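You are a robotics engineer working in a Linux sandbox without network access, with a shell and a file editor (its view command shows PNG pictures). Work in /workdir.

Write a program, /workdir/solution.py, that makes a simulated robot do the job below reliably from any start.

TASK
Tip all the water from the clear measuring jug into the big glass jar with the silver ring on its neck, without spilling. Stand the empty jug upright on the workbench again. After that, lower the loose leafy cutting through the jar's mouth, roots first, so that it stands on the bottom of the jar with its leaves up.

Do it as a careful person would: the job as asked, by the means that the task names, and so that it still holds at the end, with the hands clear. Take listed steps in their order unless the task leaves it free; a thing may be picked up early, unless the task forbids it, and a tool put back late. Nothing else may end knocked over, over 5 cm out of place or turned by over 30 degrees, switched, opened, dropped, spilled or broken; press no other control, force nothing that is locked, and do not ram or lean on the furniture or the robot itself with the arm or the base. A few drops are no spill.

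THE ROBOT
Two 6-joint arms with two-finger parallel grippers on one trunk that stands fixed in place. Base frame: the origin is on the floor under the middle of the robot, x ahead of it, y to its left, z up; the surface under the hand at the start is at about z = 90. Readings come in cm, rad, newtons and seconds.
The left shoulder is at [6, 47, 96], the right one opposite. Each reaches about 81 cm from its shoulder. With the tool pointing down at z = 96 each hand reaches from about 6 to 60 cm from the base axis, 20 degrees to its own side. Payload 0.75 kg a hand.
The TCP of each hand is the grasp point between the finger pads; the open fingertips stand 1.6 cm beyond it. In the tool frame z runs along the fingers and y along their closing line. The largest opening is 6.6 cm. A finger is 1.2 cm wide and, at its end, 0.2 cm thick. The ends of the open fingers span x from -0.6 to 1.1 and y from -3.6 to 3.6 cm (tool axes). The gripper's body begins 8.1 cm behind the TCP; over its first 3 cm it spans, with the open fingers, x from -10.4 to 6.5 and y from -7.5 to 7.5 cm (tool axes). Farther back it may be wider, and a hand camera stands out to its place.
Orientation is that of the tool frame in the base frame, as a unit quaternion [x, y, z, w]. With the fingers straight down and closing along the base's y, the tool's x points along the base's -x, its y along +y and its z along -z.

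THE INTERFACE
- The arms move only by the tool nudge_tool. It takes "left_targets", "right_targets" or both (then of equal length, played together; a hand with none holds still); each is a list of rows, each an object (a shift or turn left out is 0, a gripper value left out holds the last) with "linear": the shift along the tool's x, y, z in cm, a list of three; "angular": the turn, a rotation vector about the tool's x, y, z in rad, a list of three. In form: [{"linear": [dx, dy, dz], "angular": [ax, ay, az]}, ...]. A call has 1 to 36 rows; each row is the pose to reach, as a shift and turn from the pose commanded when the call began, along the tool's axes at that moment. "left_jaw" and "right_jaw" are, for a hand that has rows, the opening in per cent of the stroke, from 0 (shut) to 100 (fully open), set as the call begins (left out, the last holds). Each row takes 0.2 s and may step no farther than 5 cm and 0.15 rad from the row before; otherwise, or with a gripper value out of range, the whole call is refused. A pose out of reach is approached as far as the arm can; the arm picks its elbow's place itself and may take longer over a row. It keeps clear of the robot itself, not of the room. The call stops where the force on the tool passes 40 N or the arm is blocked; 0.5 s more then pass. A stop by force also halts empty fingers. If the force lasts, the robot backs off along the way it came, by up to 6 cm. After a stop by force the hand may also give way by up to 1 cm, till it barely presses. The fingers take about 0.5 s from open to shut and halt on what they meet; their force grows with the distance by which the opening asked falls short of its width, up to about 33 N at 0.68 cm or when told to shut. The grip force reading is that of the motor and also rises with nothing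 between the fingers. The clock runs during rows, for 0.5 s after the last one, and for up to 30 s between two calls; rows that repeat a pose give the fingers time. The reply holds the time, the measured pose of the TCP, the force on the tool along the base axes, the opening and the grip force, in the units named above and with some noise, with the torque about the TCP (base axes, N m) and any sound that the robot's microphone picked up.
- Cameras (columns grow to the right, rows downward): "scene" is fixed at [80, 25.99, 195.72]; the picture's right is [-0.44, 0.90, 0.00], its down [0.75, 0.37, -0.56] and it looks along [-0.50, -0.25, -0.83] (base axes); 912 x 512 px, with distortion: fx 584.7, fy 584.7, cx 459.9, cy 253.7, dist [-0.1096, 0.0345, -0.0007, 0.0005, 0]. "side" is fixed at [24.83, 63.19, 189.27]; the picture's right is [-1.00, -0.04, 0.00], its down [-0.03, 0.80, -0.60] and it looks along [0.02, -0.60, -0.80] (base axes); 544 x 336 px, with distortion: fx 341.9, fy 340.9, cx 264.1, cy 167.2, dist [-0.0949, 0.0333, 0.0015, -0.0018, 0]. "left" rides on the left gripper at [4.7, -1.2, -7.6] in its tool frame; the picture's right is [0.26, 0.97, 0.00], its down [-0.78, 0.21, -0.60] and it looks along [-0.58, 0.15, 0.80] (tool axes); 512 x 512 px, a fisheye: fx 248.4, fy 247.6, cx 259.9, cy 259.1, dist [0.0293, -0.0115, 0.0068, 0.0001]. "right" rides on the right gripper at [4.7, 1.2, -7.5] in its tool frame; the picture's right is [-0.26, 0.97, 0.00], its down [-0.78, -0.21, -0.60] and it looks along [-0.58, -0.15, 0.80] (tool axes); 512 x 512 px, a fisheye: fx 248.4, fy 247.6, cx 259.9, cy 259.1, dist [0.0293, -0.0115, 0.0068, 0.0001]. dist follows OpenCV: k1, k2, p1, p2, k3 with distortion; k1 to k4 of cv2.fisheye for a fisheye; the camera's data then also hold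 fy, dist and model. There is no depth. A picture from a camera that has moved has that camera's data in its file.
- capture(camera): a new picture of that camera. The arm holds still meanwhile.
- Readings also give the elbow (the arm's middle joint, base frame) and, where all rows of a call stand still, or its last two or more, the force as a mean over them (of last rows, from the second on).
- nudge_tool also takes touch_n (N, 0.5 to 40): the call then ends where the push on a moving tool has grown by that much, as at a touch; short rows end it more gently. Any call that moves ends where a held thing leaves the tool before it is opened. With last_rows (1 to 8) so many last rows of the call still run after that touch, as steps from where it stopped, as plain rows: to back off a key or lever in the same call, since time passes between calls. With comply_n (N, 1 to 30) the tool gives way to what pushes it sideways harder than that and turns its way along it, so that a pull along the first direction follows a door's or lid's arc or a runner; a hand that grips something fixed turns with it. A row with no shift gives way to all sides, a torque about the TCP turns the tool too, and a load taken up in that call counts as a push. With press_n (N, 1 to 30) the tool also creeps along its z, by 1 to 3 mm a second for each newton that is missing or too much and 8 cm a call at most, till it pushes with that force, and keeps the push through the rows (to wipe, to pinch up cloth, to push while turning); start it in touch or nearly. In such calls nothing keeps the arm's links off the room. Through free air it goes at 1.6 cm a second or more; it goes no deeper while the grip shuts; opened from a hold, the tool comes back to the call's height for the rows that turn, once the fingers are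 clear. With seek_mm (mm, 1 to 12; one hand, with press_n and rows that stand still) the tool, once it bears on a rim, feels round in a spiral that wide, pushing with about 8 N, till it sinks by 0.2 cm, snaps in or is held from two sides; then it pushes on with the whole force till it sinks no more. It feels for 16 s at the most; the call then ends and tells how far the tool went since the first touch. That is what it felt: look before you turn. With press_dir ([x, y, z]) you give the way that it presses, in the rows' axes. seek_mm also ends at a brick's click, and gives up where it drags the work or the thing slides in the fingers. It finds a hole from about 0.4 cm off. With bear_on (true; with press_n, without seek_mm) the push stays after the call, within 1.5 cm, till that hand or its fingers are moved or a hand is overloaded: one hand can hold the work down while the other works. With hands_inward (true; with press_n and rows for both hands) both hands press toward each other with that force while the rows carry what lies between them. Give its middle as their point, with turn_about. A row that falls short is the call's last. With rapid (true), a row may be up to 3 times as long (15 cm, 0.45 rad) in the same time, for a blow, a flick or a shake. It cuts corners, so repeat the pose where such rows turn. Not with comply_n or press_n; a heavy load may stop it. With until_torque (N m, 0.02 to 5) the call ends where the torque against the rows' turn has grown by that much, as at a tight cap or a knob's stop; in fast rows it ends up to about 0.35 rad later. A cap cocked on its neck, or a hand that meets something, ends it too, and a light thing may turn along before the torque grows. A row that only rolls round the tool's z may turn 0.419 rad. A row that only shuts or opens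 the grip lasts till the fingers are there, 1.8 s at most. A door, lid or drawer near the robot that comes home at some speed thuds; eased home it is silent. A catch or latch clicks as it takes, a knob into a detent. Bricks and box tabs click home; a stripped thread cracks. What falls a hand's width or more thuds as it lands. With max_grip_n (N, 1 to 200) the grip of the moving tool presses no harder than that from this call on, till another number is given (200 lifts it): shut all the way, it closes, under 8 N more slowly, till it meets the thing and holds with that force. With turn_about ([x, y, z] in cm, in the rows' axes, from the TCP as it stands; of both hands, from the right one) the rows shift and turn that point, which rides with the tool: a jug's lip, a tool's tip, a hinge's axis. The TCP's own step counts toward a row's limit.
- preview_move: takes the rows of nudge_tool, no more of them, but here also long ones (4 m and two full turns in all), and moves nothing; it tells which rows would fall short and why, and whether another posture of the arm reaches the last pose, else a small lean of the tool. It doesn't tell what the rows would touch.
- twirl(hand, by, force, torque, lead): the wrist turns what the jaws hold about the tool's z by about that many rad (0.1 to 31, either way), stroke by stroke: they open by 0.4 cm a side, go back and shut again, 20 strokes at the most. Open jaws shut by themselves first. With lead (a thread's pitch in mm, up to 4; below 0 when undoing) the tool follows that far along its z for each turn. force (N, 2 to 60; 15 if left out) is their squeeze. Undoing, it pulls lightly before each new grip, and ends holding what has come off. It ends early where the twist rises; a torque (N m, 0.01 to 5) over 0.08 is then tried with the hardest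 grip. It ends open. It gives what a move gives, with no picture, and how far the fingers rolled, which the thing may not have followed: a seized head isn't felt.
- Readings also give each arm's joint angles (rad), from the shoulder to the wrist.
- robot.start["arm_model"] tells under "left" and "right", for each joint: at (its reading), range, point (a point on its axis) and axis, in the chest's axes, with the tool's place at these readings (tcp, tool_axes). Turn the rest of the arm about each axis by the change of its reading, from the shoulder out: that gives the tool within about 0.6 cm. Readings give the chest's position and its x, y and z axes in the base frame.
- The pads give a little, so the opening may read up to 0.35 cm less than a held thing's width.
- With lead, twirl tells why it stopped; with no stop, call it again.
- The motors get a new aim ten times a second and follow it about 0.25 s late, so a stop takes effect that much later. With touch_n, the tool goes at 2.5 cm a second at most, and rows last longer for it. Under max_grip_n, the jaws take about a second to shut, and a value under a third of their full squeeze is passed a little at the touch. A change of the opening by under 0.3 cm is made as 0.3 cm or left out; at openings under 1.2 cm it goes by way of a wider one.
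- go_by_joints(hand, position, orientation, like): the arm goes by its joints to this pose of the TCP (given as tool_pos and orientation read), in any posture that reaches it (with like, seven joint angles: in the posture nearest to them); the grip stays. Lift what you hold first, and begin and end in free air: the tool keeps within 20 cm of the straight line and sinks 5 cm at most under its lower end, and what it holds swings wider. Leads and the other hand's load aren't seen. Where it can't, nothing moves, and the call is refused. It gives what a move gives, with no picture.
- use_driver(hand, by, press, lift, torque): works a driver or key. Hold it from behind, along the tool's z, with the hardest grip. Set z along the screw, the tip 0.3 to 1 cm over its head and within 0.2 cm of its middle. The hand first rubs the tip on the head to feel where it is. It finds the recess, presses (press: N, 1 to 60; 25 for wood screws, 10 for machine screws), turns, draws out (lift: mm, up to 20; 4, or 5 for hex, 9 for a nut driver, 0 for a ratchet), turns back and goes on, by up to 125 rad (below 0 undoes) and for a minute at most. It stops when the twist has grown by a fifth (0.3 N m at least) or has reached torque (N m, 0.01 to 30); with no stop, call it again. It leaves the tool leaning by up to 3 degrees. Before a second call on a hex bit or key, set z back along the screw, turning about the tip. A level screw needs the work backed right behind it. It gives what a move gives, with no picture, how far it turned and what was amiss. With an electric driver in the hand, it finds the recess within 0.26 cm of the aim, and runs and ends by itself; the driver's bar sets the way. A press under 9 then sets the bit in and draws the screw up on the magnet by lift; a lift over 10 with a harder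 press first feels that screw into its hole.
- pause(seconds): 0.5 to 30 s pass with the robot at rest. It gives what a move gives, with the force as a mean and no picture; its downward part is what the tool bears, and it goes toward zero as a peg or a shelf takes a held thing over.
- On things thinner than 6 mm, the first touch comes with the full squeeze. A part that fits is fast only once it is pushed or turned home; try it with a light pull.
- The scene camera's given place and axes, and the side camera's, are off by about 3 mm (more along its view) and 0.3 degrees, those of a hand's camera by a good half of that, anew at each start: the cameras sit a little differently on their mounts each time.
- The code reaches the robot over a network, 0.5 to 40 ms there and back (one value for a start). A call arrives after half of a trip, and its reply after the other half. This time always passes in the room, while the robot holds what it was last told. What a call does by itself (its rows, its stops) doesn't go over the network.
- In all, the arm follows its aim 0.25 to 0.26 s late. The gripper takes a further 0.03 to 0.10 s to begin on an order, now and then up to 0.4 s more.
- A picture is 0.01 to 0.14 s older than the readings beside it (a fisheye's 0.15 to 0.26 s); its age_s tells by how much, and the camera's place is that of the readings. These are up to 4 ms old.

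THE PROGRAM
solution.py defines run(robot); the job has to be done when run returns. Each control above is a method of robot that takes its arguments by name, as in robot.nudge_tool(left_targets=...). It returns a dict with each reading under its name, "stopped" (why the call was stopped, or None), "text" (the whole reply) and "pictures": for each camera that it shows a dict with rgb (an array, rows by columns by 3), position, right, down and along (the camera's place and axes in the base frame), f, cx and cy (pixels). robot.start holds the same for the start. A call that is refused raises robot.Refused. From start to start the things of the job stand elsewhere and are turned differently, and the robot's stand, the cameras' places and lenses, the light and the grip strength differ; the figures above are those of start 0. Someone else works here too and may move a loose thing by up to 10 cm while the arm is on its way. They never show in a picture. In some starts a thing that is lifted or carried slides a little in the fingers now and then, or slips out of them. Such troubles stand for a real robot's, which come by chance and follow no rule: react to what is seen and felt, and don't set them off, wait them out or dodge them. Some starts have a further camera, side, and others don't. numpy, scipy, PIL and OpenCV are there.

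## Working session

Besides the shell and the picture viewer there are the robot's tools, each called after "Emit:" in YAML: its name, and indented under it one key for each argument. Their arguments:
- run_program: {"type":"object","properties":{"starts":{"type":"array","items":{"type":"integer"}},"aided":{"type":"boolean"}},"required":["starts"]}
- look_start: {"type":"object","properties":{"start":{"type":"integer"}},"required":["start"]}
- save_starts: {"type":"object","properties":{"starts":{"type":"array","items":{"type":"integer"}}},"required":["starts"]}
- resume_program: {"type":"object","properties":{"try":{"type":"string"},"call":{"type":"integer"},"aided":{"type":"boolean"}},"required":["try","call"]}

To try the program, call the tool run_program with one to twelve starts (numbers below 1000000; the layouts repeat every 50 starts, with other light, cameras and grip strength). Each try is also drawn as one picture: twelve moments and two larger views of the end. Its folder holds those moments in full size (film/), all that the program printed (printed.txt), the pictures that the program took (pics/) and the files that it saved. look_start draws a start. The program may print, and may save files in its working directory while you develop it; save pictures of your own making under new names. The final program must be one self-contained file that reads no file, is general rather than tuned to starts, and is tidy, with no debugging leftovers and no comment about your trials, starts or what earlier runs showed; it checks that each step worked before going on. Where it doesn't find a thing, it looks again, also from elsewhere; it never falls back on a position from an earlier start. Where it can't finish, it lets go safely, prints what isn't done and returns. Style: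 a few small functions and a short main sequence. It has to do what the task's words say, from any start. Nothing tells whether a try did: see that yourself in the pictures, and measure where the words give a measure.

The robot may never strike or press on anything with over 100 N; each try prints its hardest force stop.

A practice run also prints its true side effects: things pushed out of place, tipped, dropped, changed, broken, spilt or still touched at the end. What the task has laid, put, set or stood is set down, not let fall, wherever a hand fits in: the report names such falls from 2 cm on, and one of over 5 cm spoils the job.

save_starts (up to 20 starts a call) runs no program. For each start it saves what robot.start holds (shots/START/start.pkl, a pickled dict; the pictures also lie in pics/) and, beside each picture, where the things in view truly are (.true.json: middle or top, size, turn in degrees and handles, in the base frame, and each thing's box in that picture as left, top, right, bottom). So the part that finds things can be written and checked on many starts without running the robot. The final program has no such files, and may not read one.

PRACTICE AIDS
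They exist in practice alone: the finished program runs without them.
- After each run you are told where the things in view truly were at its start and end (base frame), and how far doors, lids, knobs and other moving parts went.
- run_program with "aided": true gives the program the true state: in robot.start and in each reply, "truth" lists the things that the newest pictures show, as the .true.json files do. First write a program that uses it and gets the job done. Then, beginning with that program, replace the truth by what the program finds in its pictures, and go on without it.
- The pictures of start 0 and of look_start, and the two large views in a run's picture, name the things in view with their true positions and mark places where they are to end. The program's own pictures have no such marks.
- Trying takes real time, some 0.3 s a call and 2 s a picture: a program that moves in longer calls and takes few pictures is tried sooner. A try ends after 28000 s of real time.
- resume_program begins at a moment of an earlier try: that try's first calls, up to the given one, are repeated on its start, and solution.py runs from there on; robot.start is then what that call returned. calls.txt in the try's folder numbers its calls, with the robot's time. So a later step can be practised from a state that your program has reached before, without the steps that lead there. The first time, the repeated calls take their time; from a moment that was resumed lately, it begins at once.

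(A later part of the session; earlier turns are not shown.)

```bash
cd /workdir && cat src/e_arm.py src/f_scene.py
```

```text
# ---------------------------------------------------------------- moving

FAST, CAREFUL, SLOW = (3.5, 0.12), (1.6, 0.06), (0.6, 0.03)


def timed(side, path, pace):
    """Rows along a path that start and end gently; `pace` is the most cm and rad in a row.

    The straighter the arm, the more slowly its elbow moves.
    """
    steps, fold = to_vector(inv(path[:-1]) @ path[1:]), solve(side, path)[:, 2]
    elbow = abs(np.diff(fold)) / np.clip(np.minimum(fold[:-1], fold[1:]) - 0.65, 0.15, 1) / FAST[1]
    cost = np.max([norm(steps[:, :3], axis=1) / pace[0], norm(steps[:, 3:], axis=1) / pace[1], elbow], 0)
    spent = np.r_[0, np.cumsum(cost + 1e-6)]
    count = int(spent[-1]) + 3
    speed = np.minimum(np.minimum(np.arange(count) + 1, count - np.arange(count)), 3)
    index = np.interp(spent[-1] * np.cumsum(speed) / speed.sum(), spent, np.arange(len(path)))
    first = np.minimum(index.astype(int), len(steps) - 1)
    return path[first] @ from_vector(steps[first] * (index - first)[:, None])


class Arm:
    """One arm. `bias` leads from the tool's reading to its true pose, `hold` from there to what it holds.

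    `trail` lists the tool's poses since it took that thing up from `spot`.
    """

    def __init__(self, robot, side):
        self.robot, self.side = robot, side
        self.note(robot.start)
        self.command, self.bias = self.reading, np.eye(4)
        self.mount = inv(self.reading) @ camera_pose(robot.start["pictures"][side])
        self.held, self.hold, self.first_hold, self.trail, self.spot = None, None, None, [], None
        self.gape, self.slipped, self.haste = None, False, 1.0

    def note(self, reply):
        rotation = Rotation.from_quat(reply[self.side + "_orientation"]).as_rotvec()
        self.reading = from_vector(np.r_[reply[self.side + "_tool_pos"], rotation])
        self.joints = np.delete(reply[self.side + "_joint angles"], 2) * JOINT_SIGN[self.side]
        self.opening, self.upthrust = reply[self.side + "_grip_width"], reply[self.side + "_ft_force"][2]

    @property
    def pose(self):
        return self.reading @ self.bias

    @property
    def empty(self):
        return self.slipped or (self.held.heavy and self.opening < 0.15)

    def balls(self):
        tool = place_balls(self.bias, gripper_balls(self.opening))
        return np.vstack([arm_balls(self.side, self.joints, tool), shoulder_balls(self.side, self.joints)])

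    def send(self, poses, **options):
        """One call through commanded poses."""
        rows = [{"linear": v[:3].tolist(), "angular": v[3:].tolist()} for v in to_vector(inv(self.command) @ poses)]
        reply = self.robot.nudge_tool(**{self.side + "_targets": rows}, **options)
        self.note(reply)
        self.command = self.reading if reply["stopped"] else poses[-1]
        if reply["stopped"]:
            self.slipped = "left the tool" in reply["stopped"]
            self.haste = self.haste if self.slipped else 0.5
            raise Trouble(f"the {self.side} arm was stopped: {reply['stopped']}")

    def play(self, commands, pace):
        rows = timed(self.side, np.concatenate([[self.command], commands]), self.haste * np.array(pace))
        for part in np.array_split(rows, (len(rows) - 1) // min(36, int(2.8 / pace[1])) + 1):
            self.send(part)

    def follow(self, path, pace=CAREFUL):
        """Take the true tool through poses, keeping the lead that the command has on the reading."""
        path = np.reshape(path, (-1, 4, 4)) @ inv(self.bias)
        path[:, :3, 3] += self.command[:3, 3] - self.reading[:3, 3]
        path[:, :3, :3] = self.command[:3, :3] @ self.reading[:3, :3].T @ path[:, :3, :3]
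        self.play(path, pace)

    def settle(self, target, within=0.2):
        for _ in range(5):
            miss = to_vector(inv(self.pose) @ target)
            if norm(miss[:3]) < within and norm(miss[3:]) < 4 * within * DEG:
                break
            self.follow(target, SLOW)

    def swing(self, stops):
        """Go straight from one set of joint angles to the next."""
        joints = np.vstack([np.linspace(a, b, 25)[1:] for a, b in zip([self.joints, *stops], stops)])
        self.play(links(self.side, joints)[2], FAST)

    def jaws(self, opening, force=200):
        self.send(np.array([self.command] * 6), max_grip_n=force, **{self.side + "_jaw": 100 * opening / STROKE})


# ---------------------------------------------------------------- what is where

FIXED_DOUBT = [0.25] * 3 + [0.2 * DEG] * 3
HAND_DOUBT = [0.4] * 3 + [2.2 * DEG, 2.2 * DEG, 3.5 * DEG]
MOUNT_DOUBT = [0.05] * 3 + [0.1 * DEG] * 3
STANDING_DOUBT = [0.8, 0.8, 0.1, 0.2 * DEG, 0.2 * DEG, 5 * DEG]
GUESS_DOUBT = [1.8, 1.8, 0.1, 0.2 * DEG, 0.2 * DEG, 6 * DEG]


class Look:
    """Things fitted to a set of pictures, from where they are believed to be or from a guess."""

    def __init__(self, scene, pictures, things, guess=None):
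        self.scene, self.frames = scene, {}
        self.hands = {side: Frame(arm.reading @ from_vector(0.7 * to_vector(arm.bias)) @ shift(z=-10), HAND_DOUBT, offset=shift(z=10))
                      for side, arm in scene.arms.items()}
        balls = np.vstack([arm.balls() for arm in scene.arms.values()])
        self.views = {name: View(picture, self.camera(name, picture), balls) for name, picture in pictures.items()}
        for thing in things:
            arm, guessed = scene.holder(thing), guess is not None and thing is things[-1]
            pose = guess if guessed else scene.where(thing)
            if arm:
                hold = inv(arm.pose) @ pose
                pivot = shift(*-hold[:3, 3]) @ hold
                self.frames[thing] = Frame(pivot, thing.play * (2.5 if guessed else 1), self.hands[arm.side], inv(pivot) @ hold)
            else:
                self.frames[thing] = Frame(pose, GUESS_DOUBT if guessed else STANDING_DOUBT)
        self.sights = {(thing, name): Sight(view, thing, self.frames[thing])
                       for thing in things for name, view in self.views.items()}
        fit(list(self.sights.values()))

    def camera(self, name, picture):
        if name in self.hands:
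            return Frame(self.scene.arms[name].mount, MOUNT_DOUBT, self.hands[name])
        return Frame(camera_pose(picture), FIXED_DOUBT)

    def cameras(self, thing):
        """The cameras that bear the thing out."""
        return [name for name in self.views if self.sights[thing, name].marks]

    def doubts(self, thing):
        """Whether the thing may have moved: under two cameras bear it out, or not the fixed one, or not its hand's."""
        fixed, holder = self.sights[thing, "scene"], self.scene.holder(thing)
        return (len(self.cameras(thing)) < 2 or (fixed.shown > 0.5 and fixed.support < 0.55)
                or (holder and self.sights[thing, holder.side].support < 0.7))

    def misses(self, thing):
        return not self.cameras(thing) and any(self.sights[thing, name].shown > 0.7 for name in self.views)

    def evidence(self, thing):
        pose = self.frames[thing].pose()[None]
        return sum(self.sights[thing, name].shown * (likeness(thing, self.views[name], pose)[0] + self.sights[thing, name].support)
                   for name in self.cameras(thing))

    def keep(self):
        used = {frame for s in self.sights.values() if s.marks for frame in {*s.view.frame.chain()} ^ {*s.frame.chain()}}
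        for side, arm in self.scene.arms.items():
            if self.hands[side] in used:
                arm.bias = inv(arm.reading) @ self.hands[side].pose()
        for thing, frame in self.frames.items():
            if frame.parent:
                self.scene.holder(thing).hold = inv(frame.parent.pose()) @ frame.pose()
            else:
                self.scene.places[thing] = upright(frame.pose())
        return self


class Scene:
    """The two arms and where the things are believed to be."""

    def __init__(self, robot):
        self.robot = robot
        self.arms = {side: Arm(robot, side) for side in SHOULDER}
        self.eye = np.array(robot.start["pictures"]["scene"]["position"])
        self.places, self.tried = {}, []

    def where(self, thing):
        holder = self.holder(thing)
        return holder.pose @ holder.hold if holder else self.places[thing]

    def holder(self, thing):
        return next((arm for arm in self.arms.values() if arm.held is thing), None)

    def other(self, arm):
        return next(other for other in self.arms.values() if other is not arm)

    def travel(self, arm, goal):
        if np.max(abs(goal - arm.joints)) > 0.06:
            arm.swing(route(Room(self, arm.side), arm.joints, goal, arm.opening))

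    def capture(self):
        reply = self.robot.pause(seconds=0.5)
        for arm in self.arms.values():
            arm.note(reply)
        return {name: self.robot.capture(camera=name)["pictures"][name] for name in ("scene", *self.arms)}

    def look(self, thing):
        """Measure the thing and the jar afresh."""
        pictures = self.capture()
        look = Look(self, pictures, [JAR, thing])
        if any([self.find(pictures, other) for other in (JAR, thing) if look.doubts(other)]):
            look = Look(self, pictures, [JAR, thing])
        return look.keep()

    def find(self, pictures, thing):
        """Search for a thing on the bench, or below where it was held; it counts as found where two cameras agree."""
        things = [JAR, thing] if JAR in self.places and thing is not JAR else [thing]
        if self.holder(thing):
            guesses = shift(z=-np.arange(0, 7, 2)) @ self.where(thing)
        else:
            guesses = [pose for view in Look(self, pictures, []).views.values() for pose in candidates(thing, view)]
            guesses += [self.places[thing]] if thing in self.places else []
        best = max((Look(self, pictures, things, guess) for guess in guesses), key=lambda look: look.evidence(thing))
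        return len(best.cameras(thing)) > 1 and best.evidence(thing) > 1.2 and best.keep()
```

```bash
cd /workdir && cat src/g_plan.py src/h_steps.py
```

```text
# ---------------------------------------------------------------- planning

APPROACH, LIFT, HOVER = 7.0, 6.0, 2.5
Plan = namedtuple("Plan", "score arm grasp way joints")
NO_PLAN = Plan(0, None, None, None, None)


class Room:
    """What one arm has to keep clear of. Behind the things the bench may be cluttered."""

    def __init__(self, scene, side, but=None):
        self.side = side
        self.balls = np.vstack([arm.balls() for arm in scene.arms.values() if arm.side != side]
                               + [place_balls(scene.where(thing), thing.balls) for thing in scene.places if thing is not but])
        self.back = max([pose[0, 3] for pose in scene.places.values()], default=35)

    def around(self, balls):
        x, z, radius = balls[..., 0], balls[..., 2], balls[..., 3]
        floor = BENCH + np.clip(x + radius - self.back - 7, 0.5, 11)
        walls = np.min([z - radius - floor, self.back + 22 - x - radius, 160 - z - radius], 0).min(-1)
        return np.minimum(gap(balls, self.balls), walls)

    def clearance(self, joints, opening):
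        balls = arm_balls(self.side, joints, gripper_balls(opening))
        return np.minimum(self.around(balls), gap(balls[..., 6:, :], shoulder_balls(self.side, joints)))


def route(room, start, goal, opening):
    """Joints to pass on a short, clear way; close to its ends, less room will do."""
    rng, share = np.random.default_rng(0), np.linspace(0, 1, 14)[:, None]
    ends = np.array([start, goal])
    tips, least = links(room.side, ends)[2][:, :3, 3], room.clearance(ends, opening) - 0.3
    for wanted, spread in (5, 0), (5, 0.2), (5, 0.4), (5, 0.7), (3.5, 0.4), (3.5, 0.7), (2, 0.4), (2, 0.7):
        vias = start + np.array([[1 / 3], [2 / 3]]) * (goal - start)
        if spread:
            vias = ends + rng.uniform(0, 0.5, (150, 2, 1)) * (ends[::-1] - ends) + rng.normal(0, spread, (150, 2, 6))
        stops = np.insert(np.clip(vias, LOWEST + 0.1, HIGHEST - 0.1).reshape(-1, 2, 6), [0, 2], ends, 1)
        joints = stops[:, :-1, None] + share * np.diff(stops, axis=1)[:, :, None]
        from_ends = norm(links(room.side, joints)[2][..., None, :3, 3] - tips, axis=-1)
        needed = np.minimum((least + 0.2 * from_ends).min(-1), wanted)
        clear = np.all((room.clearance(joints, opening) >= needed) & (ease_of(joints) >= min(*ease_of(ends), 0)), (1, 2))
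        if clear.any():
            stops = min(stops[clear], key=lambda s: norm(np.diff(s, axis=0), axis=1).sum())
            return stops[1:] if spread else stops[-1:]
    raise Trouble(f"no clear way for the {room.side} arm")


def best_plan(scene, thing, grasps, ways, free):
    """The best arm, grasp and way for the thing; grasps and ways are given as (cost, poses).

    The thing itself has to be clear of the room in the slice `free` of its way. Grasps that were tried cost more.
    """
    holder, best = scene.holder(thing), NO_PLAN
    grasps = [(0, inv(holder.hold))] if holder else grasps
    cost = np.add.outer([cost for cost, _ in ways],
                        [cost + 0.5 * sum(grasp is tried for tried in scene.tried) for cost, grasp in grasps])
    tools = np.array([way for _, way in ways])[:, None] @ np.array([grasp for _, grasp in grasps])[:, None]
    tools = np.concatenate([tools[:, :, :1] @ shift(z=0 if holder else -APPROACH), tools], 2)
    for arm in [holder] if holder else scene.arms.values():
        room, joints = Room(scene, arm.side, but=thing), solve(arm.side, tools)
        bound = np.minimum(ease_of(joints).min(-1) + (0.2 if holder else 0), 1) * np.exp(-cost)
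        for w, g in zip(*np.unravel_index(np.argsort(-bound, None)[:600], bound.shape)):
            if bound[w, g] <= best.score:
                break
            load = place_balls(ways[w][1], thing.balls)
            clear = min(room.clearance(joints[w, g], 3.0).min(), room.around(load[free]).min(initial=9) + 1,
                        gap(load, shoulder_balls(arm.side, joints[w, g, 1:])).min())
            score = bound[w, g] * min((clear - (-0.5 if holder else 0.5)) / 2, 1)
            if score > best.score:
                best = Plan(score, arm, grasps[g][1], ways[w][1], joints[w, g])
    return best


def aimed(point, azimuth, dip):
    """The tool at a point, pointing along `azimuth` and down by `dip`, with its camera below the fingers."""
    return shift(*point) @ turn("z", azimuth) @ turn("y", np.pi / 2 + dip)


def handle_grasps():
    """The fingers come from one side, slanted downward, and pinch the flat of the handle's upright bar."""
    return [(np.interp(dip, [5, 20, 35, 50], [0.2, 0, 0.15, 1.3]),
             aimed((9.5, -0.6 * way, min(9.7, 10.9 - dip / 24)), way * np.pi / 2, dip * DEG))
            for dip, way in product(range(5, 51, 5), (1, -1))]


def top_grasps():
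    """The fingers come from above and pinch the top of the handle: enough to slide the jug, not to lift it."""
    return [(abs(dip - 90) / 100, aimed((9.1, 0, 12.4), np.pi, dip * DEG) @ turn("z", roll))
            for dip, roll in product(range(45, 121, 15), (0, np.pi))]


def pouring(jar, bearing, tilt):
    """The jug tipped by `tilt` with its lip over the jar's mouth and its body toward `bearing`."""
    back = np.interp(tilt / DEG, [10, 40, 52], [9.0, 2.8, 1.1])
    above = np.interp(tilt / DEG, [10, 40, 52, 62, 75], [3.5, 4.2, 3.7, 2.9, 2.3])
    return (standing(*jar[:2, 3], bearing) @ shift(back, 0, JAR_HEIGHT + above)
            @ turn("y", -tilt) @ shift(*-LIP))


def carrying(jug, jar, bearing, twist):
    """The jug's way from the bench round the jar to where tipping begins, as it turns by `twist`."""
    end = pouring(jar, bearing, 10 * DEG)
    polar = [complex(*(pose[:2, 3] - jar[:2, 3])) for pose in (jug, end)]
    share = np.linspace(0, 1, POUR.carry - 1)
    spot = polar[0] * (polar[1] / polar[0]) ** share
    height = np.interp(share, [0, 1], [BENCH + LIFT, end[2, 3]])
    across = (shift(jar[0, 3] + spot.real, jar[1, 3] + spot.imag, height)
              @ turn("z", heading(jug) + share * twist) @ turn("y", -10 * DEG * share))
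    return np.concatenate([[jug], across])


def pour_ways(jug, jar):
    tilts = np.linspace(20, 102, 9) * DEG
    return [(abs(twist) / 15, np.concatenate([carrying(jug, jar, heading(jug) + twist, twist),
                                              pouring(jar, heading(jug) + twist, tilts)]))
            for twist in np.arange(-280, 281, 8) * DEG]


def stem_grasps():
    """The fingers pinch the upright stem below its leaf."""
    return [(abs(dip - 22) / 100 + ((off - 10) / 120) ** 2, aimed((-0.2, -0.4, 21.0), (201 + off) * DEG, dip * DEG))
            for off, dip in product(range(-90, 91, 15), (2, 12, 22, 32))]


def bare_stem_grasps(cost):
    """The fingers pinch the bare stem that bends over: this reaches farther, but holds less firmly."""
    return [(cost, aimed((-9.1, -2.5, 20.4), 9 * DEG, dip * DEG)) for dip in (-10, 5, 20, 35, 50)]


def over_jar(jar, yaw, height):
    """The cutting upright on the jar's axis, with its roots so high above the bench."""
    return standing(*jar[:2, 3], yaw) @ shift(z=height)


def plant_ways(cutting, jar):
    share = np.linspace(0, 1, PLANT.carry - 1)
    spots = cutting[:2, 3] + share[:, None] * (jar[:2, 3] - cutting[:2, 3])
    heights = np.interp(-norm(spots - jar[:2, 3], axis=1), [-16, -10], [LIFT, JAR_HEIGHT + HOVER])
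    return [(abs(twist) / 15, np.concatenate([
        [cutting], standing(*spots.T, heading(cutting) + share * twist) @ shift(z=heights),
        over_jar(jar, heading(cutting) + twist, np.linspace(JAR_HEIGHT, JAR_FLOOR, 5))]))
        for twist in np.arange(-200, 201, 10) * DEG]


# A way reaches the jar after `carry` poses. At pose `key`, the other hand's camera has to see the points `watched`.
Job = namedtuple("Job", "thing grasps loose_grasps ways carry key watched")
POUR = Job(JUG, handle_grasps(), top_grasps(), pour_ways, 14, 18, JUG.lines.points)
PLANT = Job(CUTTING, stem_grasps() + bare_stem_grasps(3.9), stem_grasps() + bare_stem_grasps(1), plant_ways, 11, 10,
            np.vstack([curve(stem[:4], 0.6) for stem in STEMS]))


def job_plan(scene, job, start=None):
    ways = job.ways(scene.where(job.thing) if start is None else start, scene.places[JAR])
    return best_plan(scene, job.thing, job.grasps, ways, slice(1, job.carry))


def shifting_ways(scene, job, least):
    """Ways to turn the thing on the bench and to move it along the row of things, till its job scores over `least`."""
    start, share, ways = scene.places[job.thing], np.linspace(0, 1, 10), []
    others = np.vstack([place_balls(pose, thing.balls) for thing, pose in scene.places.items() if thing is not job.thing])
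    front = min(pose[0, 3] for pose in scene.places.values()) - start[0, 3]
    heights = np.interp(share, [0, 0.1, 0.9, 1], [0, 1, 1, 0]) * (0.2 if job.thing.heavy else 2.0)
    for x, y, twist in product({0, front}, np.arange(-20, 11, 5) * np.sign(start[1, 3]),
                               np.array([-130, -90, -60, -35, 0, 35, 60, 90, 130]) * DEG):
        way = shift(x * share, y * share, heights) @ start @ turn("z", twist * share)
        gaps = gap(place_balls(way, job.thing.balls), others)
        score = job_plan(scene, job, way[-1]).score if gaps.min() >= min(gaps[0], 1.5) else 0
        if score > least:
            ways.append((np.hypot(x, y) / 12 + abs(twist) / 3 - np.log(score), way))
    return ways


def lookout(scene, arm, points, hiding, busy):
    """Joints from which this hand's camera sees the points past `hiding` balls, and keeps off `busy` balls."""
    room, target = Room(scene, arm.side), (points.min(0) + points.max(0)) / 2
    room.balls = np.vstack([room.balls, busy.reshape(-1, 4)])
    azimuth, dip, distance, roll, off = grid(np.arange(0, 360, 15) * DEG, np.array([25, 38, 50, 62]) * DEG,
                                             [26, 33, 41], [0, np.pi], np.array([5, 18, 40]) * DEG)
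    tools = aimed(target, azimuth, dip) @ shift(z=-distance) @ turn("z", roll) @ turn("y", off) @ shift(*-arm.mount[:3, 3])
    eyes, joints = tools @ arm.mount, solve(arm.side, tools[:, None])[:, 0]
    crossing = norm(np.cross((eyes[:, :3, 3] - target) / distance[:, None], scene.eye - target), axis=1) / norm(scene.eye - target)
    cost = distance / 40 + off / 3 + abs(dip - 50 * DEG) + (1 - crossing)
    best, bound = (0, arm.joints), np.minimum(ease_of(joints), 1) * np.exp(-cost)
    for i in np.argsort(-bound):
        if bound[i] <= best[0]:
            break
        balls, local = arm_balls(arm.side, joints[i], gripper_balls(STROKE)), place(inv(eyes[i]), points)
        seen = np.mean(unhidden(eyes[i, :3, 3], points, np.vstack([balls, hiding])) & (local[:, 2] > 0.6 * norm(local, axis=1)))
        score = bound[i] * min((room.clearance(joints[i], STROKE) - 2.5) / 2, 1)
        score *= seen ** 3 * (0.1 + unhidden(scene.eye, points, balls).mean()) / 1.1
        if score > best[0]:
            best = score, joints[i]
    return best[1]


# ---------------------------------------------------------------- the steps

RAISED = np.array([0, -0.5, 1.38, 0, 1.9, 0])
SURVEYS = np.array([[0.5, -0.58, 1.47, 0, 1.88, -1.0], [0.65, -0.15, 1.1, 0.2, 1.93, -0.6],
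                    [1.3, -0.2, 0.98, -0.3, 1.93, 0.6]])


def park(scene, posture=SURVEYS[0]):
    for arm in scene.arms.values():
        scene.travel(arm, posture * JOINT_SIGN[arm.side])


def survey(scene, things):
    """Look over the bench, from one posture after another, till the things are found."""
    for posture in SURVEYS:
        park(scene, posture)
        pictures = scene.capture()
        things = [thing for thing in things if not scene.find(pictures, thing)]
        if not things:
            return park(scene)
    raise Trouble(f"the {things[0].name} is not to be found")


def differs(pose, other, by):
    change = to_vector(inv(pose) @ other)
    return norm(change[:3]) > by or norm(change[3:]) > 7 * by * DEG


def off_axis(scene, thing):
    return norm((scene.where(thing) - scene.places[JAR])[:2, 3])


def close_in(scene, thing, plan):
    """Bring the fingers round the thing by the hand's own camera. They narrow before their wide roots come near it."""
    arm = plan.arm
    for distance in 3.7, 2.8, 1.3, -0.3:
        if distance < 0:
            arm.jaws(arm.gape)
        if arm.side not in scene.look(thing).cameras(thing) or differs(scene.places[thing], plan.way[0], 2.2):
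            raise Trouble(f"the {thing.name} is not where it was")
        target = scene.places[thing] @ plan.grasp @ shift(z=-distance)
        arm.follow(target)
        arm.settle(target, 0.3)


def grip(scene, thing, plan):
    arm = plan.arm
    scene.tried.append(plan.grasp)
    arm.gape = 3.3 if thing is JUG and plan.grasp[2, 3] > 11 else 2.1
    arm.jaws(arm.gape + 1)
    scene.travel(arm, plan.joints[0])
    try:
        close_in(scene, thing, plan)
    except Trouble:
        arm.swing(plan.joints[:1])
        raise
    arm.held, arm.trail, arm.spot = thing, [arm.pose], scene.places[thing]
    arm.hold = arm.first_hold = inv(arm.pose) @ scene.places[thing]
    arm.jaws(0, 200 if thing.heavy else 10)
    if arm.empty:
        raise Trouble(f"the fingers missed the {thing.name}")


def carry(arm, poses, pace=CAREFUL):
    """Take the held thing through poses, and remember the way."""
    tools = np.reshape(poses, (-1, 4, 4)) @ inv(arm.hold)
    arm.trail += list(tools)
    arm.follow(tools, pace)


def watch(scene, arm, closely=False):
    """Measure the held thing and the jar afresh; gives whether the jar stands where it stood."""
    jar, look = scene.places[JAR], scene.look(arm.held)
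    if look.misses(JAR):
        raise Trouble("the jar is not where it was")
    if arm.empty or not set(look.cameras(arm.held)) - {arm.side if closely else None}:
        raise Trouble(f"the {arm.held.name} is not seen in the fingers")
    if norm((arm.hold @ inv(arm.first_hold))[:3, 3]) > (2 if arm.held.heavy else 3.2):
        raise Trouble(f"the {arm.held.name} has slid in the fingers")
    return not differs(scene.places[JAR], jar, 2)


def watch_at_jar(scene, arm, closely):
    if not watch(scene, arm, closely):
        raise Trouble("the jar has moved")


def height_of(scene, thing):
    return scene.where(thing)[2, 3] - BENCH


def release(scene, arm):
    scene.places[arm.held] = upright(scene.where(arm.held))
    arm.held, arm.slipped, start = None, False, arm.pose
    arm.jaws(arm.gape)
    for distance in 1.5, 3.5, APPROACH:
        arm.follow(start @ shift(z=-distance))


def set_down(scene, arm, friction):
    """Lower the held thing till it is on its spot, or pushes on it harder than friction does; let go and draw back."""
    for _ in range(12):
        height = scene.where(arm.held)[2, 3] - arm.spot[2, 3]
        if height < (-1 if arm.held.heavy else -0.05) or arm.upthrust > np.interp(height, [0.3, 1.5], [friction + 3, 25]):
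            break
        arm.follow(shift(z=height - 0.4) @ arm.spot @ inv(arm.hold), SLOW)
    release(scene, arm)


def put_back(scene, arm):
    """Take the held thing back the way it came, a little higher where the arm reaches, and stand it down."""
    trail = np.array(arm.trail)
    nearest = norm(to_vector(inv(arm.pose) @ trail) * [1, 1, 1, 10, 10, 10], axis=1).argmin()
    back = max((shift(z=up) @ trail[:nearest + 1][::-1] for up in (1.5, 0)),
               key=lambda path: min(ease_of(solve(arm.side, path)).min(), 0.05))[:-1]
    for first in range(0, len(back), 6):
        arm.follow(back[first:first + 6])
    arm.spot = shift(*arm.spot[:3, 3]) @ turn("z", heading(trail[0] @ arm.hold))
    arm.follow(shift(z=2.2) @ arm.spot @ inv(arm.hold))
    friction = arm.upthrust
    scene.look(arm.held)
    arm.settle(shift(z=1.2) @ arm.spot @ inv(arm.hold), 0.3)
    set_down(scene, arm, friction)


def turn_round(scene, job, score):
    """Slide and turn the thing on the bench, if that gives its job a much better score."""
    ways = shifting_ways(scene, job, 3 * score)
    plan = best_plan(scene, job.thing, job.loose_grasps, ways, slice(0)) if ways else NO_PLAN
    if plan.score:
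        grip(scene, job.thing, plan)
        for poses in np.array_split(plan.way[1:], 3):
            carry(plan.arm, poses, (1.0, 0.06))
        release(scene, plan.arm)
        survey(scene, [job.thing])


def post_lookout(scene, job, plan):
    """Bring the free hand's camera to where it sees the work at the jar."""
    other = scene.other(plan.arm)
    points = np.vstack([place(scene.places[JAR], JAR.lines.points), place(plan.way[job.key], job.watched)])
    working = arm_balls(plan.arm.side, plan.joints[1:], gripper_balls(1))
    busy = np.concatenate([working, place_balls(plan.way, job.thing.balls)], 1)
    other.jaws(STROKE)
    scene.travel(other, lookout(scene, other, points, working[job.key], busy))


def fetch(scene, job):
    """Lift the thing and bring it to the jar; gives the arm and the heading that the thing has there."""
    plan = job_plan(scene, job)
    if plan.score < 0.06:
        turn_round(scene, job, plan.score)
        plan = job_plan(scene, job)
    if not plan.score:
        raise Trouble(f"the {job.thing.name} is out of reach")
    arm = plan.arm
    grip(scene, job.thing, plan)
    carry(arm, plan.way[1])
    arm.settle(plan.way[1] @ inv(arm.hold), 1.5)
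    watch(scene, arm)
    for _ in range(5):
        plan = job_plan(scene, job)
        if not plan.score:
            break
        post_lookout(scene, job, plan)
        for leg in np.array_split(plan.way[2:job.carry], 2):
            if not watch(scene, arm) or differs(inv(plan.grasp), arm.hold, 2):
                break
            carry(arm, leg)
        else:
            if watch(scene, arm):
                return arm, heading(plan.way[job.carry])
    raise Trouble(f"there is no way to bring the {job.thing.name} to the jar")


def pour(scene):
    survey(scene, [JAR, JUG, CUTTING])
    arm, bearing = fetch(scene, POUR)
    for tilt in range(14, 103, 4):
        carry(arm, pouring(scene.places[JAR], bearing, tilt * DEG), (0.4, 0.012) if tilt > 50 else (0.9, 0.04))
        if tilt in (22, 34, 46, 58, 70, 82, 102):
            watch_at_jar(scene, arm, closely=tilt == 34)
    scene.robot.pause(seconds=3)
    if lean(scene.where(JUG)) < 93 * DEG:
        raise Trouble("the jug does not tip far enough")


def stand_jug(scene):
    if scene.holder(JUG):
        put_back(scene, scene.holder(JUG))
    park(scene)
    if not scene.look(JUG).cameras(JUG):
        survey(scene, [JUG])


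def pass_mouth(scene, arm):
    """Lower the roots into the jar's mouth. If they catch on the ring, lift them straight up and aim a little aside."""
    for aside in np.vstack([np.zeros((2, 3)), circle(0.4, 0, 5)[[0, 2, 4, 1, 3]], circle(0.7, 0, 7)]):
        for heights in (2.3, 2.0, 1.7), (1.3, 1.0, 0.7), (0.4, -1.1):
            watch_at_jar(scene, arm, closely=True)
            for height in heights:
                target = shift(*aside) @ over_jar(scene.places[JAR], heading(scene.where(CUTTING)), JAR_HEIGHT + height)
                arm.follow(target @ inv(arm.hold), SLOW)
        scene.look(CUTTING)
        if height_of(scene, CUTTING) < JAR_HEIGHT - 0.65:
            return
        arm.play([shift(z=3.5) @ arm.command], SLOW)
    raise Trouble("the roots do not pass the jar's mouth")


def plant(scene):
    survey(scene, [JAR, CUTTING])
    if off_axis(scene, CUTTING) < 3:
        return
    arm, _ = fetch(scene, PLANT)
    pass_mouth(scene, arm)
    arm.spot = shift(z=JAR_FLOOR) @ upright(scene.where(CUTTING))
    arm.trail = [arm.spot @ inv(arm.hold)]
    for height in 13, 6, 1.5:
        arm.follow(shift(z=height) @ arm.trail[0], (1.0, 0.03))
    set_down(scene, arm, arm.upthrust)
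    seen = scene.look(CUTTING).cameras(CUTTING)
    park(scene)
    if not seen or off_axis(scene, CUTTING) > 3:
        raise Trouble("the cutting is not seen standing in the jar")


def bears(scene, arm):
    """Whether the hand still bears its thing; a light one may hang on it after it has slipped."""
    if arm.held.heavy or not arm.empty:
        return not arm.empty
    return len(scene.look(arm.held).cameras(arm.held)) > 1 and height_of(scene, arm.held) > 1.5


def let_go(scene):
    """Stand down whatever is held, see where the things are now, and draw back the hands."""
    for arm in scene.arms.values():
        if arm.held:
            (put_back if bears(scene, arm) else release)(scene, arm)
    pictures = scene.capture()
    for thing in list(scene.places):
        scene.find(pictures, thing)
    park(scene)


def succeeds(step, scene):
    try:
        step(scene)
    except (Trouble, ValueError, scene.robot.Refused) as trouble:
        print(f"{step.__name__.replace('_', ' ')}: {trouble}")
        return False
    return True


def attempt(step, scene):
    """Do a step; after a trouble, let go and begin it anew."""
    for _ in range(4):
        if succeeds(step, scene):
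            return True
        if not any(succeeds(let_go, scene) for _ in range(3)):
            break
    return False


def raise_hands(scene):
    park(scene, RAISED)


def run(robot):
    scene, steps = Scene(robot), [raise_hands, pour, stand_jug, plant]
    while steps and attempt(steps[0], scene):
        steps.pop(0)
    if steps:
        print("Not done:", ", ".join(step.__name__.replace("_", " ") for step in steps))
```

```bash
cd /workdir && cat dev/h.py dev/sub.py dev/snap.py dev/lp.py; ls dev runs
```

```text
# ---- debugging harness
import pickle, time, inspect
np.set_printoptions(precision=2, suppress=True, linewidth=220)
NAMES = {JUG: 'measuring jug', JAR: 'big mason jar', CUTTING: 'pothos cutting'}
OFF = {JUG: (-1.5, 0, 0), JAR: (0, 0, 0), CUTTING: (4.6, 1.85, 0)}
MID = {JUG: 7.22, JAR: 8.7, CUTTING: 13.9}
def tpose(T, th, prior=None):
    t = T[NAMES[th]]
    if prior is None: return standing(t['centre'][0], t['centre'][1], 0 if th is JAR else t['yaw'] * DEG) @ shift(*OFF[th]) @ shift(z=t['foot_top_z'][0] - 90)
    c = -np.array(OFF[th], float) + [0, 0, MID[th]]
    def res(v):
        p = prior @ from_vector(v); r = list((place(p, c[None])[0] - t['centre']) / .03) + [(lean(p) / DEG - t['tilt']) / .5] + list(v[3:] / DEG / [1.0 if th is JUG else 5, 5, 5])
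        if t['tilt'] < 60 and th is not JAR: r.append(wrap(heading(p) - t['yaw'] * DEG) / DEG / .5)
        if th is JUG: r += list((place(p, np.array([[9.6, 0, 8.0]]))[0] - t['handles'][0]) / .05)
        return r
    return prior @ from_vector(least_squares(res, np.full(6, 1e-3)).x)
def vec(p): v = to_vector(p); return np.r_[v[:3], v[3:] / DEG]
def sup(sights): return ' '.join(f'{t.name[:3]}/{c[0]}:{s.support:.2f}*{s.shown:.1f}' for (t, c), s in sights.items() if s.shown > .05)
def stack(): return '>'.join(f.function for f in inspect.stack()[::-1] if f.function in ('pour', 'plant', 'stand_jug', 'fetch', 'grip', 'put_back', 'survey', 'let_go', 'turn_round'))
def say(*a): print(*a, file=open('log.txt', 'a'))
class Spy:
    def __init__(s, robot):
        s.r = robot; s.start = robot.start; s.Refused = robot.Refused; s.T = {}; s.n = 0; s.t = 0; s.see(robot.start); s.shots = {c: 0 for c in robot.start['pictures']}; s.snaps = []; s.log = []
    def see(s, r):
        for t in r.get('truth', []):
            if t['name'] in NAMES.values():
                old = s.T.get(t['name']); s.T[t['name']] = t
                if old and norm(np.subtract(old['centre'], t['centre'])) > .25 and not (SC and SC[0].holder({v: k for k, v in NAMES.items()}[t['name']])): say('  !! moved', s.n, t['name'], old['centre'], old['yaw'], '->', t['centre'], t['yaw'], 'tilt', t['tilt'])
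        s.t = r.get('t', s.t)
    def __getattr__(s, k):
        def f(**a):
            s.n += 1; r = getattr(s.r, k)(**a); s.see(r)
            for c, p in r.get('pictures', {}).items():
                s.shots[c] = s.shots.get(c, 0) + 1; p['id'] = (c, s.shots[c]); p['box'] = {t['name']: t.get('box') for t in r.get('truth', []) if t['name'] in NAMES.values()}
            s.log.append((k, a, {x: y for x, y in r.items() if x not in ('pictures', 'truth', 'text')}))
            extra = [l for l in r['text'].split('\n') if not l.startswith(('left_', 'right_', 't:', 'chest', 'left joints allow', 'right joints allow', 'taken', 'stops so far'))]
            if extra: say('  !! call', s.n, k, stack(), extra)
            return r
        return f
SC = []; _capture, _keep, _run, _init, _plan = Scene.capture, Look.keep, run, Scene.__init__, best_plan
def init(sc, robot): _init(sc, robot); SC.append(sc)
def capture(sc):
    P = _capture(sc); s = sc.robot
    s.snaps.append(dict(tag=stack(), n=s.n, pics={c: p['id'] for c, p in P.items()}, box={c: p['box'] for c, p in P.items()}, T=dict(s.T), places={t.name: p for t, p in sc.places.items()},
        arms={k: dict({f: getattr(a, f) for f in ('reading', 'joints', 'opening', 'bias', 'hold', 'mount', 'command')}, held=a.held and a.held.name) for k, a in sc.arms.items()}))
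    pickle.dump(s.snaps, open('snaps.pkl', 'wb')); pickle.dump(s.log, open('log.pkl', 'wb'))
    return P
def keep(look):
    sc = look.scene; s = sc.robot; th = list(look.frames)[-1]; arm = look.frames[th].parent and sc.holder(th); before = sc.where(th) if arm else None
    cheat = CHEAT and th is not CUTTING
    if not cheat: _keep(look)
    est = look.frames[th].pose(); txt = f'{len(s.snaps) - 1} n{s.n} t{s.t:.0f} {stack()} {sup(look.sights)} ev {look.evidence(th):.1f}'
    if NAMES[th] in s.T and NAMES[JAR] in s.T and JAR in look.frames:
        jar, tj = look.frames[JAR].pose()[:3, 3], tpose(s.T, JAR)[:3, 3]
        if arm:
            tr = tpose(s.T, th, before if th is JUG else est); pt = (LIP if th is JUG else np.zeros(3))[None]; rel = place(tr, pt)[0] - tj
            txt += f' | tilt {lean(tr) / DEG:.0f} true {rel} err {place(est, pt)[0] - jar - rel} was {place(before, pt)[0] - sc.places[JAR][:3, 3] - rel} rot {vec(inv(tr) @ est)[3:].round()} w {arm.opening}'
        else: txt += f' | err {vec(inv(tpose(s.T, th)) @ est)[[0, 1, 2, 5]]} jar {(jar - tj)[:2]}'
    txt += ' b ' + ' '.join(str(vec(inv(a.reading) @ look.hands[k].pose()).round(1)) for k, a in sc.arms.items() if look.hands[k].error.any() and (not arm or a is arm))
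    say(txt)
    if cheat:
        for t in look.frames:
            if not sc.holder(t): sc.places[t] = tpose(s.T, t)
    return look
def best_plan(*a):
    p = _plan(*a)
    if 'shifting_ways' not in [f.function for f in inspect.stack()]: say('  plan', a[1].name, round(float(p.score), 2), p.score and (p.arm.side, p.grasp[:3, 3], round(-np.arcsin(p.grasp[2, 2]) / DEG), round(heading(p.way[-1] @ turn('y', lean(p.way[-1]))) / DEG)))
    return p
Scene.__init__, Scene.capture, Look.keep = init, capture, keep
if CHEAT:
    _cameras = Look.cameras
    Look.cameras = lambda look, th: list(look.views) if th is not CUTTING and 'find' not in [f.function for f in inspect.stack()] else _cameras(look, th)
_release = release
def release(sc, arm):
    s = sc.robot; th = arm.held
    if th and NAMES[th] in s.T: say('  release', th.name, 'est z %.2f' % (sc.where(th)[2, 3] - 90), 'true', s.T[NAMES[th]]['foot_top_z'][0] - 90, 'tilt', s.T[NAMES[th]]['tilt'], 'Fz', [r[arm.side + '_ft_force'][2] for k, a, r in s.log[-14:] if k == 'nudge_tool'])
    _release(sc, arm)
if 'plant' in MODE:
    def pour(scene): survey(scene, [JAR, JUG, CUTTING])
    def stand_jug(scene): pass
def run(robot):
    t = time.time(); spy = Spy(robot); _run(spy); say('end', spy.n, 't', spy.t, 'real', round(time.time() - t), [(t['centre'], t['yaw'], t['tilt']) for t in spy.T.values()])
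def sub(p,a,b):
    p='/workdir/src/'+[f for f in __import__('os').listdir('/workdir/src') if f.startswith(p)][0]
    s=open(p).read(); assert s.count(a)==1,(p,a,s.count(a)); open(p,'w').write(s.replace(a,b))
import os; os.environ['OMP_NUM_THREADS']=os.environ['OPENBLAS_NUM_THREADS']='1'
import cv2; cv2.setNumThreads(1)
import glob as _g, pickle, json, sys
for _f in sorted(_g.glob('/workdir/src/[a-z]_*.py')): exec(compile(open(_f).read(),_f,'exec'))
_h=open('/workdir/dev/h.py').read(); exec(_h[:_h.index('def stack')])
BY={t.name:t for t in NAMES}
def snaps(run):
    S=pickle.load(open(f'/workdir/runs/{run}/snaps.pkl','rb'))
    for i,s in enumerate(S): s['run']=run; s['i']=i
    return S
def pic(run,pid):
    f=sorted(_g.glob(f'/workdir/runs/{run}/pics/*_{pid[0]}.png'))[pid[1]]
    p=json.load(open(f[:-3]+'json')); p['rgb']=cv2.imread(f)[...,::-1]; return p
def restore(s):
    sc=Scene.__new__(Scene); sc.arms={}; sc.places={BY[k]:v for k,v in s['places'].items()}
    for k,d in s['arms'].items():
        a=Arm.__new__(Arm); a.__dict__.update(d); a.side=k; a.held=BY.get(d['held']); sc.arms[k]=a
    n=int(s['run'][:3]); fix=shift(.1,-.15) if n<16 else shift(.2,-.5) if n<19 else np.eye(4)
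    if CUTTING in sc.places: sc.places[CUTTING]=sc.places[CUTTING]@fix
    for a in sc.arms.values():
        if a.held is CUTTING: a.hold=a.hold@fix
    P={c:pic(s['run'],i) for c,i in s['pics'].items()}; sc.eye=np.array(P['scene']['position']) if 'scene' in P else None
    return sc,P
def draw(sights,rgb,S=400,pad=12,gain=1.3,box=None,full=False):
    U=np.vstack([s.view.pixels(place(s.local(),s.lines.points)) for s in sights]); U=np.clip(U,0,sights[0].view.size)
    lo,hi=U.min(0),U.max(0); c=(lo+hi)/2; h=(hi-lo).max()/2+pad
    if full: c=sights[0].view.size/2; h=256
    k=S/(2*h); M=np.array([[k,0,-(c[0]-h)*k],[0,k,-(c[1]-h)*k]])
    o=np.clip(cv2.warpAffine(np.ascontiguousarray(rgb[...,::-1]),M,(S,S),flags=cv2.INTER_CUBIC)*float(gain),0,255).astype(np.uint8)
    for s in sights:
        P=place(s.local(),s.lines.points); w=np.zeros(len(P))
        if s.marks: w[s.marks[0]]=s.marks[3]*(1+s.view.trace(s.lines,s.local())[2][s.marks[0]]/4)
        for p,v,ww in zip((s.view.pixels(P)-(c-h))*k,s.view.sees(P),w):
            cv2.circle(o,(int(round(p[0]*16)),int(round(p[1]*16))),14,((0,255,0) if ww>.6 else (0,0,255)) if v else (255,0,0),-1,cv2.LINE_AA,4)
    if box: a,b=(np.reshape(box,(2,2))-(c-h))*k; cv2.rectangle(o,tuple(int(x) for x in a),tuple(int(x) for x in b),(255,0,255),1)
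    return o
def label(o,t): cv2.putText(o,t,(3,14),0,.45,(0,255,255),1,cv2.LINE_AA); return o
def sheet(ims,n,name='a'):
    ims=list(ims)
    while len(ims)%n: ims.append(ims[0]*0)
    cv2.imwrite('/workdir/pics/'+name+'.png',np.vstack([np.hstack(ims[i:i+n]) for i in range(0,len(ims),n)]))
def relook(s,th,truth=False):
    sc,P=restore(s)
    for t in NAMES:
        if t not in sc.places or (truth and not sc.holder(t)): sc.places[t]=tpose(s['T'],t)
    return Look(sc,P,[JAR,th] if th is not JAR else [JAR]),P
def show(run,items,n=4,S=380,**kw):
    SS=snaps(run); ims=[]
    for i,th,cams in items:
        L,P=relook(SS[i],th)
        for c in cams:
            c={'s':'scene','l':'left','r':'right'}[c]; X=[L.sights[th,c]]+([L.sights[JAR,c]] if L.sights[JAR,c].shown>.5 and th is not JAR else [])
            ims.append(label(draw(X,P[c]['rgb'],S,box=SS[i]['box'][c].get(NAMES[th]),**kw),f"{i} {c} "+' '.join(f'{x.support:.2f}' for x in X)))
    sheet(ims,n); return ims
import sys,re
# lp.py run [from] : compact plant log
for run in sys.argv[1:]:
    print('==',run); on=False
    for l in open(f'/workdir/runs/{run}/log.txt'):
        l=l.rstrip()
        if 'plan cutting' in l: on=True; print(re.sub(r'array|\s+',' ',l)); continue
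        if not on: continue
        m=re.match(r'(\d+) n(\d+) t\d+ (\S+) .*tilt (\d+) true \[(.*?)\] err \[(.*?)\] was \[(.*?)\] rot \[(.*?)\] w (\S+)',l)
        f=lambda s:','.join('%.1f'%float(x) for x in s.split())
        if m: print(m[1],'n'+m[2],m[3].replace('plant>',''),'tilt',m[4],'true',f(m[5]),'err',f(m[6]),'w',m[9])
        elif '!!' in l: print(re.sub(r'big mason |pothos |; the comm.*|stopped in ','',l.strip())[:130])
        elif 'release' in l: print(l.strip()[:50])
dev:
base.py
c1.py
clut.py
cutviews.pkl
data.py
dbg.py
e1.py
e2.py
e3.py
e4.py
e5.py
e6.py
ev.pkl
ev.py
ev2.py
ev_cut.pkl
ev_old.pkl
evf.py
evj.py
evz.py
f1.py
f2.py
f3.py
fake.py
fitcut.py
fitjug.py
g1.py
g2.py
g3.py
h.py
jo.py
jugviews.pkl
lg.py
lib.py
lp.py
m1.py
m2.py
m3.py
m4.pkl
m4.py
m5.py
p1.py
p10.py
p11.py
p12.py
p2.py
p3.py
p4.py
p5.py
p6.py
p7.py
p8.py
p9.py
roots.npy
s1.py
s2.py
snap.py
sub.py
t1.py
t2.py
t3.py
t4.py
t5.py
t6.py
t7.py
t8.py
t9.py
v1.py
v10.py
v11.py
v12.py
v13.py
v14.py
v2.py
v3.py
v4.py
v5.py
v6.py
v7.py
v8.py
v9.py
vox.npy
x1.py
x2.py

runs:
003_start0
004_start13
005_start4
006_start4
007_start18
008_start13
008_start7
009_start12
009_start21
009_start3
009_start9
010_start21
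011_start21
012_start3
013_start0
013_start1
013_start26
013_start29
013_start6
013_start9
014_start0
014_start1
014_start26
014_start29
014_start6
014_start9
015_start10
015_start11
015_start12
015_start13
015_start14
015_start2
015_start26
015_start3
015_start4
015_start5
015_start7
015_start8
016_start0
016_start10
016_start14
016_start15
016_start16
016_start17
016_start18
016_start19
016_start20
016_start21
016_start22
016_start7
017_start16
018_start16
019_start10
019_start14
019_start18
019_start19
019_start20
019_start7
020_start18
021_start10
```

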